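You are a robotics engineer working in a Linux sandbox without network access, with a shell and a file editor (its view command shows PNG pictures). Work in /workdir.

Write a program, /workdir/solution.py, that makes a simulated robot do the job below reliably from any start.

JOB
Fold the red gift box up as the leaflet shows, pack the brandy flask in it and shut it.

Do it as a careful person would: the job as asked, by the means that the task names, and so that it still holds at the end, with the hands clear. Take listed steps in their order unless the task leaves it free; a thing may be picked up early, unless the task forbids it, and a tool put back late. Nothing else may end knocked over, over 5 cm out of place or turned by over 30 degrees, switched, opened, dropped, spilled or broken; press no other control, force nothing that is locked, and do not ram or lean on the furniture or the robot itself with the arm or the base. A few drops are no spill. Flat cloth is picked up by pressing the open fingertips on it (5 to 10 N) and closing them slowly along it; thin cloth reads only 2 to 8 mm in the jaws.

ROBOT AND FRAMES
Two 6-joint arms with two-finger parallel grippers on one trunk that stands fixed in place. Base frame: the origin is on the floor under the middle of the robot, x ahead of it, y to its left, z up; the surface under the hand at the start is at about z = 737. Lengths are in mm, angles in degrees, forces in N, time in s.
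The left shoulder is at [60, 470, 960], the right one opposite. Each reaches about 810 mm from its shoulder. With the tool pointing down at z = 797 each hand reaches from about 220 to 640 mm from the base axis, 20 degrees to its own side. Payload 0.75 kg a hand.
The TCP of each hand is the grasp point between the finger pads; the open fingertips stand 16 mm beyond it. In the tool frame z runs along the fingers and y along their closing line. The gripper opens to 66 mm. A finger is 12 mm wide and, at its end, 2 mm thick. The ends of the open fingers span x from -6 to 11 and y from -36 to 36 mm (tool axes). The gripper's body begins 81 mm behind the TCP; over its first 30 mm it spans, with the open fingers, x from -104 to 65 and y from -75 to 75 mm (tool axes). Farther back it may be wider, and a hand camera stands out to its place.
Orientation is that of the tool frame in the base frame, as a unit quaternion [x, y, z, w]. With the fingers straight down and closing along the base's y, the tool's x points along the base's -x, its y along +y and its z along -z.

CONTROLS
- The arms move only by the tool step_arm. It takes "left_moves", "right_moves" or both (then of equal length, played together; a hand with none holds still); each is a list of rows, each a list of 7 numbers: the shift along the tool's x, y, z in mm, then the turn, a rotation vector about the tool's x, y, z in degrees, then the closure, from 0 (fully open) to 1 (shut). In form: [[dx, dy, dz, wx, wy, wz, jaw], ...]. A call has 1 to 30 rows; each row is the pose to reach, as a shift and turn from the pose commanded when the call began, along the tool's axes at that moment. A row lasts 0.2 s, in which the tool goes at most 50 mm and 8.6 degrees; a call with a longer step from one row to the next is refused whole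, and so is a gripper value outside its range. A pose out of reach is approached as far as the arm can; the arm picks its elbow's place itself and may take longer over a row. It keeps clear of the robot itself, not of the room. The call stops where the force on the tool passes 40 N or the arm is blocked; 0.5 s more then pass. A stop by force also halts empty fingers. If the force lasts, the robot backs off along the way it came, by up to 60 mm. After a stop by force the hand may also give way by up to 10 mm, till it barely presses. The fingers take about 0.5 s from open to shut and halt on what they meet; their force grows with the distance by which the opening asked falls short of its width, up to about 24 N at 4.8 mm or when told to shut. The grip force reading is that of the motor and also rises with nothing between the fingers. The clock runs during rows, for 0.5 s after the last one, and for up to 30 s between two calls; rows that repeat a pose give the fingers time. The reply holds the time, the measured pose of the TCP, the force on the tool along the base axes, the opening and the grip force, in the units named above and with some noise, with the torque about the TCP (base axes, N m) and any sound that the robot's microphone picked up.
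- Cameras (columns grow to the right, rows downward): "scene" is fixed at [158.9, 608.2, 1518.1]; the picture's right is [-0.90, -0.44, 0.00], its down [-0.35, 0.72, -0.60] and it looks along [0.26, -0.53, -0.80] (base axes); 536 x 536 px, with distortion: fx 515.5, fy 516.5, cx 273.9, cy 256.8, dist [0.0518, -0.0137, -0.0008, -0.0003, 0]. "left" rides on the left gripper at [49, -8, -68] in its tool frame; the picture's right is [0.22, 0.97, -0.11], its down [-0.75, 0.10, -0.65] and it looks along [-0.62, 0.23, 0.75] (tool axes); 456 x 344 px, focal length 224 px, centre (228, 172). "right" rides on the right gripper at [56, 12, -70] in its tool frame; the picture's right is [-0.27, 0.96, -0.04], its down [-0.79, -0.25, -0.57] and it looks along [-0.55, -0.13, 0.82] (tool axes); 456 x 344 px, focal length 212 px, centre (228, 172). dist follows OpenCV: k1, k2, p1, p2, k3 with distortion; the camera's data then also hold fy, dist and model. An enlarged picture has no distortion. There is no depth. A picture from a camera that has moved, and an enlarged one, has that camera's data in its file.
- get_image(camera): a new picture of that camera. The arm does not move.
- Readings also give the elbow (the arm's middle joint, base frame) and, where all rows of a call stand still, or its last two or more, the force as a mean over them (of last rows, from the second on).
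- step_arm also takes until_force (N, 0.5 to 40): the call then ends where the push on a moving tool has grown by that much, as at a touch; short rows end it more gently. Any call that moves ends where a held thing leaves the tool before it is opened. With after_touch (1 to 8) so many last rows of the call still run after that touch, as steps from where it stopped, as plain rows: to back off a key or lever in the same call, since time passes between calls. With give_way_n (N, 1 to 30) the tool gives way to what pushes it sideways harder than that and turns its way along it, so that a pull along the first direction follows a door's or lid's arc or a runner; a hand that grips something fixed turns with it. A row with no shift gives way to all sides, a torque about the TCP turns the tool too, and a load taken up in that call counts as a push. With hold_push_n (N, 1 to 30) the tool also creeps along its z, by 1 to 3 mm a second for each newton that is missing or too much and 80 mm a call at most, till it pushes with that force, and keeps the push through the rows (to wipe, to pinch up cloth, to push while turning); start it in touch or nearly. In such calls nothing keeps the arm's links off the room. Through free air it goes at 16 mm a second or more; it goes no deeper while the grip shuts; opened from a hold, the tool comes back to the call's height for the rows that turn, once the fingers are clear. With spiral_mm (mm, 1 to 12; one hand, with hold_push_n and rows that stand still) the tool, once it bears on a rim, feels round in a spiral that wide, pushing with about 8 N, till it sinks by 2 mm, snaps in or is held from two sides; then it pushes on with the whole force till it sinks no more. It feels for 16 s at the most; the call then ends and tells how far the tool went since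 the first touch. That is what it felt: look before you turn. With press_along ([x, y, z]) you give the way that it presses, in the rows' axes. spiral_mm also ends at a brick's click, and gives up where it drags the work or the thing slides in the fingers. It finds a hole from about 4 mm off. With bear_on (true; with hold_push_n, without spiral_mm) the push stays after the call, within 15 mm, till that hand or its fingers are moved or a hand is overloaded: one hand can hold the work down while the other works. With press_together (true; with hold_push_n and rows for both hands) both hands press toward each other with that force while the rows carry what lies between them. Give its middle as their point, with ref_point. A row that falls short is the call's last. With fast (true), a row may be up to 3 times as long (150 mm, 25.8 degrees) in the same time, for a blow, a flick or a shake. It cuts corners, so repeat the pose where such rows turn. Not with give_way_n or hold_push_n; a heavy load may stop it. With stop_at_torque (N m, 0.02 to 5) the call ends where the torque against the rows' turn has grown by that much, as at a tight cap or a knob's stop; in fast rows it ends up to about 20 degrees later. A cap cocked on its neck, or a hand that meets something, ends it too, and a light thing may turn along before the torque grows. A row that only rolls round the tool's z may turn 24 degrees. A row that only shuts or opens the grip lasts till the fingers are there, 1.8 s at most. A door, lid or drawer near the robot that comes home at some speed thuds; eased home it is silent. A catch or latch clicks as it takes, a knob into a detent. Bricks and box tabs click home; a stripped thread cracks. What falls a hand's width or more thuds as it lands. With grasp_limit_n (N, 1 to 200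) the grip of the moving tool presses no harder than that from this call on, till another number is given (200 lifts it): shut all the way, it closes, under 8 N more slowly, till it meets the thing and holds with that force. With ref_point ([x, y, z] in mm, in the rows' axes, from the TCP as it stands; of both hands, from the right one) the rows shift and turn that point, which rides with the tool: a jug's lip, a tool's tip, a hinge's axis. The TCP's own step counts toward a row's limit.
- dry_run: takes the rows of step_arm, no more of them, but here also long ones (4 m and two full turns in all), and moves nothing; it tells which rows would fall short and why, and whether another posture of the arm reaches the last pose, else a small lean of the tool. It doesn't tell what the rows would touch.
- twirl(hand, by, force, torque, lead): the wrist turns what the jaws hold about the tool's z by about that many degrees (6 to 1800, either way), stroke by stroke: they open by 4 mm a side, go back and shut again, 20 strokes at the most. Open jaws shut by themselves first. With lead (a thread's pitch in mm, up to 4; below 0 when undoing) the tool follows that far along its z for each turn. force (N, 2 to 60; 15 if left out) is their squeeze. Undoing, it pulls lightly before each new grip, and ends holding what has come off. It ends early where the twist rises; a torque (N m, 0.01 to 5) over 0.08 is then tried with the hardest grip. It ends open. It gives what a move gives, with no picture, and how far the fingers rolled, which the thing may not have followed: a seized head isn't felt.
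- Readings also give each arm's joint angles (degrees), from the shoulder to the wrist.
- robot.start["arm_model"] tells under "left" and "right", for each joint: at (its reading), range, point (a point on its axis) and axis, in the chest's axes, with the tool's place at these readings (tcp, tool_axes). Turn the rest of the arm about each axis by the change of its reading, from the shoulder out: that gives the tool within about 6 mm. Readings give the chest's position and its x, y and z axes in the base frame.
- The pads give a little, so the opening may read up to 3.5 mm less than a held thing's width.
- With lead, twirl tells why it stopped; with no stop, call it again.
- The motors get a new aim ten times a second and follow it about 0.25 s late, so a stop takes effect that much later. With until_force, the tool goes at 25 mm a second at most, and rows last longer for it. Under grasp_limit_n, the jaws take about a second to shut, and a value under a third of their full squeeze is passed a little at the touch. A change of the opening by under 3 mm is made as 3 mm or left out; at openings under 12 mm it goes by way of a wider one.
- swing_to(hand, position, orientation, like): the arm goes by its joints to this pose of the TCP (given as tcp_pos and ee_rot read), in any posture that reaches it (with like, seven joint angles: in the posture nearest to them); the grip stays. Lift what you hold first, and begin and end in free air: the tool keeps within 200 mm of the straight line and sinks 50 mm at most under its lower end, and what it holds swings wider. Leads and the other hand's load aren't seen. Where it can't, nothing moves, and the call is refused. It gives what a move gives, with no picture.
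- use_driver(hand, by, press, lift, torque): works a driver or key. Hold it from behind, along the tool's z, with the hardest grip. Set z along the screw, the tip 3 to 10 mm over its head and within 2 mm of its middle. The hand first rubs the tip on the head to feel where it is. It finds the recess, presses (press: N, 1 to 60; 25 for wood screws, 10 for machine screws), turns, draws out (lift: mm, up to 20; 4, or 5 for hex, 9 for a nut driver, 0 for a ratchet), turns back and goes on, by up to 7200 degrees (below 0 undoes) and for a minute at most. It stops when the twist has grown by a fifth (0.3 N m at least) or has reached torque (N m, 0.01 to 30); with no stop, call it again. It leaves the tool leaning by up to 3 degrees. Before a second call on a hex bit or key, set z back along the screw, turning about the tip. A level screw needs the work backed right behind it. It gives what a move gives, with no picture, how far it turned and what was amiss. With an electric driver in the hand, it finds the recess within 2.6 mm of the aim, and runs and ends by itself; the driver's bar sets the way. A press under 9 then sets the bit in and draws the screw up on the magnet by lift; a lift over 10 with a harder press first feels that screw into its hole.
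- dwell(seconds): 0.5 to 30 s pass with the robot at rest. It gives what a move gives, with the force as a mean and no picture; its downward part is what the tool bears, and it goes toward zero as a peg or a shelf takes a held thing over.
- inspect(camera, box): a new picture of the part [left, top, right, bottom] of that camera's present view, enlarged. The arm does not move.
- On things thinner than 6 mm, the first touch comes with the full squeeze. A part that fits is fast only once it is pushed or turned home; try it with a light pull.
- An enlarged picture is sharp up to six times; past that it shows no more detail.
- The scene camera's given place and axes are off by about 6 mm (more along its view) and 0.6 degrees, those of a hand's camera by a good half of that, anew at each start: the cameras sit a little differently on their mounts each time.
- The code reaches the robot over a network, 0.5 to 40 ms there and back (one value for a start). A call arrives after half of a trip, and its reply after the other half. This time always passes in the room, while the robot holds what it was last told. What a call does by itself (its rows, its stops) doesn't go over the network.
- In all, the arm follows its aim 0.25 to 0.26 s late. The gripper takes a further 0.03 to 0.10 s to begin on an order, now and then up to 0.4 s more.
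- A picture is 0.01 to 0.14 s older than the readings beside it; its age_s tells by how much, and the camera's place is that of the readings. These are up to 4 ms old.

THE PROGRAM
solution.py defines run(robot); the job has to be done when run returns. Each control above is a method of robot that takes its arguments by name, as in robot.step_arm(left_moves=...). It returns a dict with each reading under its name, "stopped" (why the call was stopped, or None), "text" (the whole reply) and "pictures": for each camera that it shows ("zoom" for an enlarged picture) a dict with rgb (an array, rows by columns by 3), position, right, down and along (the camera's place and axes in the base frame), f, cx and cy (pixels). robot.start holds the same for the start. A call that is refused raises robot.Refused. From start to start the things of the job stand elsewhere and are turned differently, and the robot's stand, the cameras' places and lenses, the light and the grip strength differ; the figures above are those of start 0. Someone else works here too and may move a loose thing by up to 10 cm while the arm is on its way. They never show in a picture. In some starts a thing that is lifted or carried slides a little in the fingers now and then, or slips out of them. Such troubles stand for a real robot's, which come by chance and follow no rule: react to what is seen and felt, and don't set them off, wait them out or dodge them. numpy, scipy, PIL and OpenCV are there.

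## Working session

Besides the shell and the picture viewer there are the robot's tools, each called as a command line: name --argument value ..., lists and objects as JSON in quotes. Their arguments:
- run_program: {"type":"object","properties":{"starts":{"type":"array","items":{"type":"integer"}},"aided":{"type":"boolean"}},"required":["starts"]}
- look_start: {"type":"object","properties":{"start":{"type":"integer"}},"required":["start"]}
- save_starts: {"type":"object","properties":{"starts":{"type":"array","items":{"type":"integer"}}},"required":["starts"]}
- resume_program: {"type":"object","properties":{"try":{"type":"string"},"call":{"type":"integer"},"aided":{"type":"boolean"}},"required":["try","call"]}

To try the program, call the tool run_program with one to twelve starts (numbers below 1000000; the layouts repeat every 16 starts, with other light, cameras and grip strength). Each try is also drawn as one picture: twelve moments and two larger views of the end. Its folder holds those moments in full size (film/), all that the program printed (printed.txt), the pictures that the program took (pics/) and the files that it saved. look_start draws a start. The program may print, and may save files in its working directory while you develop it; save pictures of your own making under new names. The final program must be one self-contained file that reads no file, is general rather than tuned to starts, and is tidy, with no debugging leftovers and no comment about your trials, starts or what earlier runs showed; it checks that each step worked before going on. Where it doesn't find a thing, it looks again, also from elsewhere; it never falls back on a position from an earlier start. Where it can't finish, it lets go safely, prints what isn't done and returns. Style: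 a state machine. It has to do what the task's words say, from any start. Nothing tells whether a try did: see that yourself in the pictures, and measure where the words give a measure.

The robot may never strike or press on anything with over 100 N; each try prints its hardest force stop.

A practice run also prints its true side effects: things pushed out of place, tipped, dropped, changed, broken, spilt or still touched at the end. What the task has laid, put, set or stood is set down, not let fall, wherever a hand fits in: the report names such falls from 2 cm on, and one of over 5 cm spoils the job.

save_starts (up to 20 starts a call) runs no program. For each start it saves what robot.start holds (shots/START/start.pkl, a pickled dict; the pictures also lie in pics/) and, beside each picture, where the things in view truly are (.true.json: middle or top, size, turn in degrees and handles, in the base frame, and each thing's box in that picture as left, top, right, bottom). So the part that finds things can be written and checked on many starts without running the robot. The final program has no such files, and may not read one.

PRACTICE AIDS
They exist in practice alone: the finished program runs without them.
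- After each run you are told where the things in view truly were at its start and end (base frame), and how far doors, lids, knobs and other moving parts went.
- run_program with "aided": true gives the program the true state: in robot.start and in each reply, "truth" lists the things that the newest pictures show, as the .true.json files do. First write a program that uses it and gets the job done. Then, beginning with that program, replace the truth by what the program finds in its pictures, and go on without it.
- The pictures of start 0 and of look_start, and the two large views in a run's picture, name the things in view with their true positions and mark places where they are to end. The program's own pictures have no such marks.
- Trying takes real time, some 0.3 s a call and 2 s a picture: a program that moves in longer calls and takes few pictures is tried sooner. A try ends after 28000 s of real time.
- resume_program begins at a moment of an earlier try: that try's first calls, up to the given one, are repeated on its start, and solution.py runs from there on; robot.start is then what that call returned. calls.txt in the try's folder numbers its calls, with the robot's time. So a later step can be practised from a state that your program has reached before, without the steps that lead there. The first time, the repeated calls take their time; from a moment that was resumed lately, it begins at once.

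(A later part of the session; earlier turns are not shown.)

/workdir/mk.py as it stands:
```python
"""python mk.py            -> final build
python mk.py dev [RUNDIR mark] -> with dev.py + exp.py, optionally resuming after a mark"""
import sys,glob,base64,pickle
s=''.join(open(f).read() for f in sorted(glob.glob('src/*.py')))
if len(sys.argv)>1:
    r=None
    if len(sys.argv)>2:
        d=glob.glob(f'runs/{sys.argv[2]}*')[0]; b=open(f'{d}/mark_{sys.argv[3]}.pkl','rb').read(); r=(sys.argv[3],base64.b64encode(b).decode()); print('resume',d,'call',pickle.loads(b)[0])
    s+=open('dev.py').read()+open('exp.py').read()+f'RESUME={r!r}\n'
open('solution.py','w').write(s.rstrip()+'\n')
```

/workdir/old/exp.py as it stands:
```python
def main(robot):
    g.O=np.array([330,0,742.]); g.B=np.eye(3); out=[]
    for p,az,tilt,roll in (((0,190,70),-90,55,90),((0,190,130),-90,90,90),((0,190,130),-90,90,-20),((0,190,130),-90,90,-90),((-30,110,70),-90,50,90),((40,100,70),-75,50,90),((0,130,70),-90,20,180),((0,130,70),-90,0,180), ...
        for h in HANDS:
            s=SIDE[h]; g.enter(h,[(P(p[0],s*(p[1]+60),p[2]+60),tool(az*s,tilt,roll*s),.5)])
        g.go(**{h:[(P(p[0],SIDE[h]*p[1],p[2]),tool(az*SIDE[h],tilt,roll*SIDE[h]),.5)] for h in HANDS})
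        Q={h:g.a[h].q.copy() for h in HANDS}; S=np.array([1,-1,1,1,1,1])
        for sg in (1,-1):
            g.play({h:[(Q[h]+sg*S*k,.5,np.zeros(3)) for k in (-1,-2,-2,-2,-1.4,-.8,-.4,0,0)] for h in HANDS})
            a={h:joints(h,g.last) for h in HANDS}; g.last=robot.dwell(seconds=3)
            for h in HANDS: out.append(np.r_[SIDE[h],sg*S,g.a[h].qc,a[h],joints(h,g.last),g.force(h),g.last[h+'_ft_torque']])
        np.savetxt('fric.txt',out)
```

```bash
cd /workdir && ls && wc -l src/*.py dev.py exp.py mk.py fake.py design.py
```

```text
data.txt
dbg
design.py
dev.py
exp.py
fake.py
fric.txt
kin.py
log.txt
mk.py
model.py
old
pics
runs
sheet.png
shots
show.sh
solution.py
src
start0
t3.py
t4.py
t9.py
vis0.py
  191 src/a_kin.py
   93 src/b_model.py
  184 src/c_motion.py
    0 src/d_vision.py
  355 src/e_job.py
   59 dev.py
   57 exp.py
   10 mk.py
   25 fake.py
   39 design.py
 1013 total
```

```bash
cd /workdir && cat src/a_kin.py src/b_model.py
```

```text
"""Fold the gift box, pack the flask and shut the lid.

Lengths are in mm, angles in degrees, forces in N.  The box frame has X toward the lid,
Y to the left and its origin on the table under the middle of the box's floor.
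"""
import re
from collections import namedtuple

import cv2
import numpy as np
from scipy.ndimage import map_coordinates
from scipy.optimize import least_squares
from scipy.spatial.transform import Rotation

HANDS = ('left', 'right')
SIDE = {'left': 1, 'right': -1}
OTHER = {'left': 'right', 'right': 'left'}
UP = np.array([0., 0., 1.])


class Trouble(Exception):
    """A step did not go as planned."""


# ---------------------------------------------------------------- geometry

def cos(angle):
    return np.cos(np.radians(angle))


def sin(angle):
    return np.sin(np.radians(angle))


def atan2(y, x):
    return np.degrees(np.arctan2(y, x))


def acos(x):
    return np.degrees(np.arccos(np.clip(x, -1, 1)))


def wrap(angle, period=360):
    return (np.asarray(angle) + period / 2) % period - period / 2


def norm(v):
    return np.linalg.norm(v, axis=-1)


def rx(angle):
    c, s = cos(angle), sin(angle)
    return np.array([[1, 0, 0], [0, c, -s], [0, s, c]])


def ry(angle):
    c, s = cos(angle), sin(angle)
    return np.array([[c, 0, s], [0, 1, 0], [-s, 0, c]])


def rz(angle):
    c, s = cos(angle), sin(angle)
    return np.array([[c, -s, 0], [s, c, 0], [0, 0, 1]])


def turn_between(first, second):
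    """The rotation vector, in the first frame's axes, that turns it into the second."""
    return Rotation.from_matrix(first.T @ second).as_rotvec(degrees=True)


def turn(vector):
    return Rotation.from_rotvec(vector, degrees=True).as_matrix()


def tool(heading, tilt, roll):
    """Tool axes that point toward a heading, tilted from straight down; roll 0 has the camera on top."""
    return rz(heading) @ ry(-tilt) @ rx(180) @ rz(roll)


# ---------------------------------------------------------------- the arms

UPPER_ARM = np.array([59.55, 0., 300.])
FOREARM = 300.
WRIST_TO_TCP = 199.8
TCP_TO_TIP = np.array([2., 0., 16.])
JOINT_MIN = np.array([-175., -104, 2, -175, 3, -176])
JOINT_MAX = np.array([175., 70, 178, 175, 126, 176])
SERVO_STIFFNESS = np.array([43, 265, 227, 78, 37, 10.4])      # N m / rad
SERVO_FRICTION = np.array([.31, .57, .35, .10, .14, .26])     # degrees of lag
LINK_MOMENTS = np.array([5.02, 2.49, .15])                    # N m with the link level
OPEN = 66.


def shoulder(hand):
    return np.array([60., 470. * SIDE[hand], 960.])


def chain(hand, q):
    """The TCP's place and axes, and a point on and the direction of each joint's axis."""
    waist = rz(q[0])
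    upper = waist @ ry(q[1])
    fore = upper @ ry(q[2] - 90)
    rolled = fore @ rx(q[3])
    bent = rolled @ ry(q[4])
    root = shoulder(hand)
    elbow = root + upper @ UPPER_ARM
    wrist = elbow + fore[:, 0] * FOREARM
    points = np.array([root, root, elbow, wrist, wrist, wrist])
    axes = np.array([UP, waist[:, 1], waist[:, 1], fore[:, 0], rolled[:, 1], bent[:, 0]])
    return wrist + bent[:, 0] * WRIST_TO_TCP, bent @ rx(q[5]) @ ry(90), points, axes


def forward(hand, q):
    return chain(hand, q)[:2]


def jacobian(hand, q):
    """How the fingertips move with each joint, in mm per radian."""
    tcp, axes, points, joint_axes = chain(hand, q)
    return np.cross(joint_axes, tcp + axes @ TCP_TO_TIP - points).T


def inverse(hand, tcp, axes):
    """The joint angles for a pose of the TCP, or None if it is too far away."""
    wrist = tcp - axes[:, 2] * WRIST_TO_TCP - shoulder(hand)
    span, upper = norm(wrist), norm(UPPER_ARM)
    if span > upper + FOREARM - 1:
        return None
    heading = atan2(wrist[1], wrist[0])
    slope = atan2(wrist[2], norm(wrist[:2]))
    upper_slope = slope + acos((upper ** 2 + span ** 2 - FOREARM ** 2) / (2 * upper * span))
    fore_slope = slope - acos((FOREARM ** 2 + span ** 2 - upper ** 2) / (2 * FOREARM * span))
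    lift = atan2(UPPER_ARM[2], UPPER_ARM[0]) - upper_slope
    m = (rz(heading) @ ry(-fore_slope)).T @ axes @ ry(-90)
    return np.array([heading, lift, 90 - fore_slope - lift,
                     atan2(m[1, 0], -m[2, 0]), acos(m[0, 0]), atan2(m[0, 1], m[0, 2])])


def sag(hand, q):
    """How far each joint gives under the arm's own weight."""
    _, axes, points, joint_axes = chain(hand, q)
    links = np.array([(points[2] - points[1]) / 300, (points[3] - points[2]) / 300, axes[:, 2]])
    levers = joint_axes @ np.cross(links, -UP).T
    levers[2:, 0] = levers[3:, 1] = 0
    return np.degrees(levers @ LINK_MOMENTS / SERVO_STIFFNESS)


def joint_signs(hand):
    return np.where([1, 0, 0, 1, 0, 1], -SIDE[hand], 1)


def read_joints(hand, reading):
    """The joint angles in a reading, refined by the finer reading of the TCP's place."""
    q = np.delete(np.array(reading[hand + '_joint angles'], float), 2) * joint_signs(hand)
    miss = np.array(reading[hand + '_tcp_pos']) - forward(hand, q)[0]
    q[:3] += np.degrees(np.linalg.lstsq(jacobian(hand, q)[:, :3], miss, rcond=.05)[0])
    return q


def hand_blocks(gap):
    """Middles and half sizes of blocks that enclose the gripper, from the point between the fingertips."""
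    blocks = [(-30, 30, -75, 75, 95, 120), (-106, -50, -23, 23, 112, 155), (43, 65, -20, 20, 80, 100),
              (-50, 60, -15, 15, 100, 150), (-40, 40, -40, 40, 120, 235)]
    for near, far, half in ((0, 10, 7), (10, 22, 10), (22, 40, 14), (40, 58, 19), (58, 95, 28)):
        back = gap / 2 + min(28, 1.5 + .14 * (near + 2 * far))
        blocks += [(-half, half, gap / 2, back, near, far), (-half, half, -back, -gap / 2, near, far)]
    blocks = np.array(blocks, float)
    low, high = blocks[:, ::2], blocks[:, 1::2]
    return (low + high) / 2 * [1, 1, -1], (high - low) / 2


BLOCK_GRID = np.array([(x, y, z) for x in (-1, 0, 1) for y in (-1, -.5, 0, .5, 1) for z in (-1, 0, 1)])


def hand_points(tip, axes, gap):
    middles, halves = hand_blocks(gap)
    return (middles[:, None] + halves[:, None] * BLOCK_GRID).reshape(-1, 3) @ axes.T + tip


def hand_distance(tip, axes, gap, points):
    """How far the nearest of the points is from the gripper."""
    middles, halves = hand_blocks(gap)
    out = np.abs(((points - tip) @ axes)[:, None] - middles) - halves
    return (norm(np.maximum(out, 0)) + np.minimum(out.max(2), 0)).min()


def beam_distance(points):
    """How far the nearest of the points is from the cross beam of the robot's own frame."""
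    return np.hypot(np.maximum(points[:, 0] - 178, 0), np.maximum(np.abs(points[:, 2] - 814.5) - 24.5, 0)).min()


# ---------------------------------------------------------------- the box

CARD = 3.
Panel = namedtuple('Panel', 'parent hinge outward outline')


def cut_net(length, width, height):
    """The panels of the flat blank, parents first, with outlines in the box frame."""
    l, w = length / 2, width / 2
    wall_end, ear, wall_top = l - 3.1, w - 4.2, w + height
    outer, top, inner = l + height, l + height + 6.7, l + 2 * height + 4
    lid, lid_end, wing, tuck_end = width - 2.7, l - 10.8, height - 9.8, l - 15.8
    tuck = wall_top + lid + height - 6
    ear_outline = [(w + 3.8, wall_end), (w + 3.8, wall_end + ear - 3.5), (w + 7.8, wall_end + ear),
                   (w + .63 * height, wall_end + ear), (wall_top - 3.4, wall_end + ear / 2),
                   (wall_top - 1.8, wall_end)]
    wing_shape = ((0, 0), (.012, .16), (.047, .35), (.11, .51), (.195, .68), (.42, 1), (.755, 1))
    wing_outline = [(wall_top + 3.3 + a * lid, lid_end + b * wing) for a, b in wing_shape]
    wing_outline.append((wall_top + lid - 6.5, lid_end))
    tuck_outline = [(wall_top + lid, tuck_end)]
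    tuck_outline += [(tuck - 22 + 22 * sin(a), tuck_end - 22 + 22 * cos(a)) for a in (0, 30, 60, 90)]
    front_outline = [(11 - wall_top, 2), (7.5 - wall_top, 8), (-wall_top, 11.5), (-wall_top, wall_end),
                     (-w, wall_end)]

    def whole(half):
        return half + [(x, -y) for x, y in half[::-1]]

    net = {'base': Panel(None, None, None, whole([(-w, l), (w, l)])),
           'front': Panel('base', (-w, 0), (-1, 0), whole(front_outline)),
           'back': Panel('base', (w, 0), (1, 0), whole([(w, wall_end), (wall_top, wall_end)])),
           'lid': Panel('back', (wall_top, 0), (1, 0), whole([(wall_top, lid_end), (wall_top + lid, lid_end)])),
           'tuck': Panel('lid', (wall_top + lid, 0), (1, 0), whole(tuck_outline))}
    for hand, s in SIDE.items():
        for name, parent, hinge, outline in (
                ('front ear', 'front', wall_end, [(-x, y) for x, y in ear_outline]),
                ('back ear', 'back', wall_end, ear_outline),
                ('wing', 'lid', lid_end, wing_outline),
                ('outer', 'base', l, [(w, l), (w + 1.6, l + 6), (w + 1.6, outer), (-w - 1.6, outer),
                                      (-w - 1.6, l + 6), (-w, l)]),
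                ('top', hand + ' outer', outer, [(w - 2.4, outer), (w - 2.4, top), (2.4 - w, top), (2.4 - w, outer)]),
                ('inner', hand + ' top', top, [(w - 2.4, top), (w - 5.8, inner), (5.8 - w, inner), (2.4 - w, top)])):
            net[f'{hand} {name}'] = Panel(parent, (0, s * hinge), (0, s), [(x, s * y) for x, y in outline])
    return net


def fold_net(net, angles):
    """For each panel, the turn and shift that take its flat outline to its folded place."""
    places = {}
    for name, panel in net.items():
        if panel.parent is None:
            places[name] = np.eye(3), UP * CARD / 2
            continue
        axes, shift = places[panel.parent]
        angle = angles.get(name, 0)
        fold = ry(-angle * panel.outward[0]) if panel.outward[0] else rx(angle * panel.outward[1])
        hinge = np.array([*panel.hinge, 0.])
        places[name] = axes @ fold, shift + axes @ (hinge - fold @ hinge)
    return places


Way = namedtuple('Way', 'tip axes gap push', defaults=(np.zeros(3),))


class Box:
    """What is believed about the box: its place, its size and the angle of each crease."""

    def __init__(self, origin, yaw, size, angles=None):
        self.origin = np.array(origin, float)
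        self.yaw = float(yaw)
        self.size = np.array(size, float)
        self.angles = dict(angles or {})

    def moved(self, x, y, yaw):
        return Box([x, y, self.origin[2]], yaw, self.size, self.angles)

    @property
    def halves(self):
        """Half the length, half the width and the height."""
        return self.size * [.5, .5, 1]

    def side_axes(self, hand):
        """The box's axes, mirrored so that Y points to that hand's side."""
        return rz(self.yaw) * [1, SIDE[hand], 1]

    def way(self, hand, point, axes, gap, push=(0, 0, 0)):
        """A waypoint from the terms of the left hand, mirrored for the right one."""
        side = self.side_axes(hand)
        return Way(self.origin + side @ point, side @ axes * [1, SIDE[hand], 1], gap, side @ push)

    def local(self, hand, point):
        return (point - self.origin) @ self.side_axes(hand)
```

```bash
cd /workdir && cat src/c_motion.py
```

```text
# ---------------------------------------------------------------- moving

class Arm:
    """One arm: the errors of its joint readings and the state of its soft servos."""

    def __init__(self, hand):
        self.hand = hand
        self.offsets = np.zeros(6)
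        self.shift = np.zeros(3)
        self.target = None
        self.commanded = None
        self.heading = np.zeros(6)
        self.trim = np.zeros(6)
        self.push = np.zeros(3)
        self.gap = OPEN
        self.loaded = False
        self.adrift = False

    def pose(self, q):
        """Where the fingertips truly are at these joint readings."""
        tcp, axes = forward(self.hand, q + self.offsets)
        return tcp + axes @ TCP_TO_TIP + self.shift, axes

    def solve(self, tip, axes):
        q = inverse(self.hand, tip - axes @ TCP_TO_TIP - self.shift, axes)
        if q is None or (q - self.offsets < JOINT_MIN).any() or (q - self.offsets > JOINT_MAX).any():
            raise Trouble(f'the {self.hand} hand cannot reach {np.round(tip)}')
        return q - self.offsets

    def lead(self, previous, q, push):
        """The command that brings the joints to q and pushes, despite sag and friction."""
        self.heading = np.clip(self.heading + (q - previous) / .12, -1, 1)
        load = np.degrees(jacobian(self.hand, q + self.offsets).T @ push / 1000 / SERVO_STIFFNESS)
        return q - sag(self.hand, q) + SERVO_FRICTION * self.heading + self.trim + load


class Rig:
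    """Moves both arms along waypoints."""

    def __init__(self, robot):
        self.robot = robot
        self.reading = robot.start
        self.arms = {hand: Arm(hand) for hand in HANDS}
        self.heard = ''

    def call(self, name, **arguments):
        try:
            reply = getattr(self.robot, name)(**arguments)
        except self.robot.Refused as refusal:
            raise Trouble(f'{name} was refused: {refusal}') from refusal
        self.reading = {**self.reading, **reply}
        self.heard += reply.get('text', '')
        return reply

    def joints(self, hand):
        return read_joints(hand, self.reading)

    def gap(self, hand):
        return self.reading[hand + '_finger_gap']

    def now(self, hand):
        return Way(*self.arms[hand].pose(self.joints(hand)), self.gap(hand))

    def aim(self, hand):
        arm = self.arms[hand]
        return Way(*arm.pose(arm.target), arm.gap, arm.push)

    def wait(self, seconds):
        self.call('dwell', seconds=seconds)

    def swing(self, hand, q):
        """Go by the joints; afterwards the commanded pose is known exactly."""
        tcp, axes = forward(hand, q)
        self.call('swing_to', hand=hand, position=tcp.tolist(),
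                  orientation=Rotation.from_matrix(axes).as_quat().tolist(),
                  like=np.insert(q * joint_signs(hand), 2, 0).tolist())
        arm = self.arms[hand]
        arm.commanded, arm.target, arm.push, arm.adrift = q, self.joints(hand), np.zeros(3), False

    def play(self, paths):
        """Run equally long lists of (joints, gap, push), one for each moving hand."""
        commands = {hand: [] for hand in paths}
        previous = {hand: self.joints(hand) for hand in paths}
        last = {hand: self.arms[hand].commanded for hand in paths}
        for steps in zip(*paths.values()):
            goals, parts = {}, 1
            for hand, (q, gap, push) in zip(paths, steps):
                goals[hand] = self.arms[hand].lead(previous[hand], q, push), gap
                previous[hand] = q
                a, b = forward(hand, last[hand]), forward(hand, goals[hand][0])
                parts = max(parts, 1 + int(max(norm(a[0] - b[0]) / 45, norm(turn_between(a[1], b[1])) / 7.8)))
            for hand, (goal, gap) in goals.items():
                commands[hand] += [(q, gap) for q in np.linspace(last[hand], goal, parts + 1)[1:]]
                last[hand] = goal
        self.send(commands)
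        for hand, path in paths.items():
            self.arms[hand].target, _, self.arms[hand].push = path[-1]

    def send(self, commands, **options):
        """Send lists of (joints, gap) in as many calls as it takes."""
        while any(commands.values()):
            done = self.step({hand: rows[:30] for hand, rows in commands.items()}, options)
            commands = {hand: rows[done:] for hand, rows in commands.items()}

    def step(self, commands, options):
        """Make one call and tell how many rows it got through."""
        moves = {}
        for hand, rows in commands.items():
            start, start_axes = forward(hand, self.arms[hand].commanded)
            moves[hand + '_moves'] = []
            for q, gap in rows:
                tcp, axes = forward(hand, q)
                row = np.r_[(tcp - start) @ start_axes, turn_between(start_axes, axes), np.clip(1 - gap / OPEN, 0, 1)]
                moves[hand + '_moves'].append(row.tolist())
        reply = self.call('step_arm', **moves, **options)
        stop = reply['stopped'] or ('out of reach' if 'out of reach' in reply['text'] else '')
        done = int(re.search(r'row (\d+)', stop)[1]) if 'left the tool' in stop else len(rows)
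        for hand, rows in commands.items():
            self.arms[hand].commanded, self.arms[hand].gap = rows[done - 1]
        if stop:
            self.recover(stop, any(self.arms[hand].loaded for hand in commands))
        return done

    def recover(self, stop, loaded):
        """A stop makes both arms' readings their commands; a flap sliding off the fingers is no reason for one."""
        wanted = {hand: arm.commanded for hand, arm in self.arms.items()}
        for hand, arm in self.arms.items():
            arm.commanded, arm.adrift = self.joints(hand), True
        if 'left the tool' in stop and not loaded:
            self.send({hand: [(q, arm.gap) for q in np.linspace(arm.commanded, wanted[hand], 5)[1:]]
                       for hand, arm in self.arms.items()})
            return
        for arm in self.arms.values():
            arm.target, arm.push = arm.commanded, np.zeros(3)
        raise Trouble(f'a move ended early: {stop}')

    def move(self, step, **ways):
        """Go straight from waypoint to waypoint, at most `step` mm a row; the hands keep in time."""
        paths = {hand: [] for hand in ways}
        here = {hand: self.aim(hand) for hand in ways}
        for goals in zip(*ways.values()):
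            goals = dict(zip(ways, goals))
            turns = {hand: turn_between(here[hand].axes, goals[hand].axes) for hand in ways}
            rows = 1 + int(max(max(norm(goal.tip - here[hand].tip) / step, norm(turns[hand]) / 6,
                                   norm(goal.push - here[hand].push) / 2) for hand, goal in goals.items()) - 1e-6)
            for hand, goal in goals.items():
                start = here[hand]
                for t in np.arange(1, rows + 1) / rows:
                    q = self.arms[hand].solve(start.tip + (goal.tip - start.tip) * t, start.axes @ turn(turns[hand] * t))
                    paths[hand].append((q, start.gap + (goal.gap - start.gap) * t,
                                        start.push + (goal.push - start.push) * t))
            here = goals
        self.play(paths)

    def go(self, hand, ways, step=10):
        self.move(step, **{hand: ways})

    def grip(self, hand, *gaps, **options):
        """Work the fingers with the arm at rest."""
        self.send({hand: [(self.arms[hand].commanded, gap) for gap in gaps]}, **options)

    def travel(self, **goals):
        """Go through free air, evenly in the joints."""
        for hand in goals:
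            if self.arms[hand].adrift:
                self.swing(hand, self.arms[hand].commanded)
        ends = {hand: self.arms[hand].solve(goal.tip, goal.axes) for hand, goal in goals.items()}
        rows = 2 + int(max(np.max(np.abs(q - self.arms[hand].target) / [4, 4, 4, 7, 7, 7]) for hand, q in ends.items()))
        for hand in goals:
            self.arms[hand].trim = np.zeros(6)
        self.play({hand: [(q, goals[hand].gap, np.zeros(3)) for q in np.linspace(self.arms[hand].target, end, rows)[1:]]
                   for hand, end in ends.items()})

    def settle(self, hand):
        """In free air, take out what is left between the target and the reading."""
        arm = self.arms[hand]
        for attempt in range(3):
            if norm(self.now(hand).tip - self.aim(hand).tip) < 1.2:
                break
            if attempt:
                arm.trim = np.clip(arm.trim + .7 * (arm.target - self.joints(hand)), -1.5, 1.5)
            self.play({hand: [(arm.target, arm.gap, arm.push)]})
```

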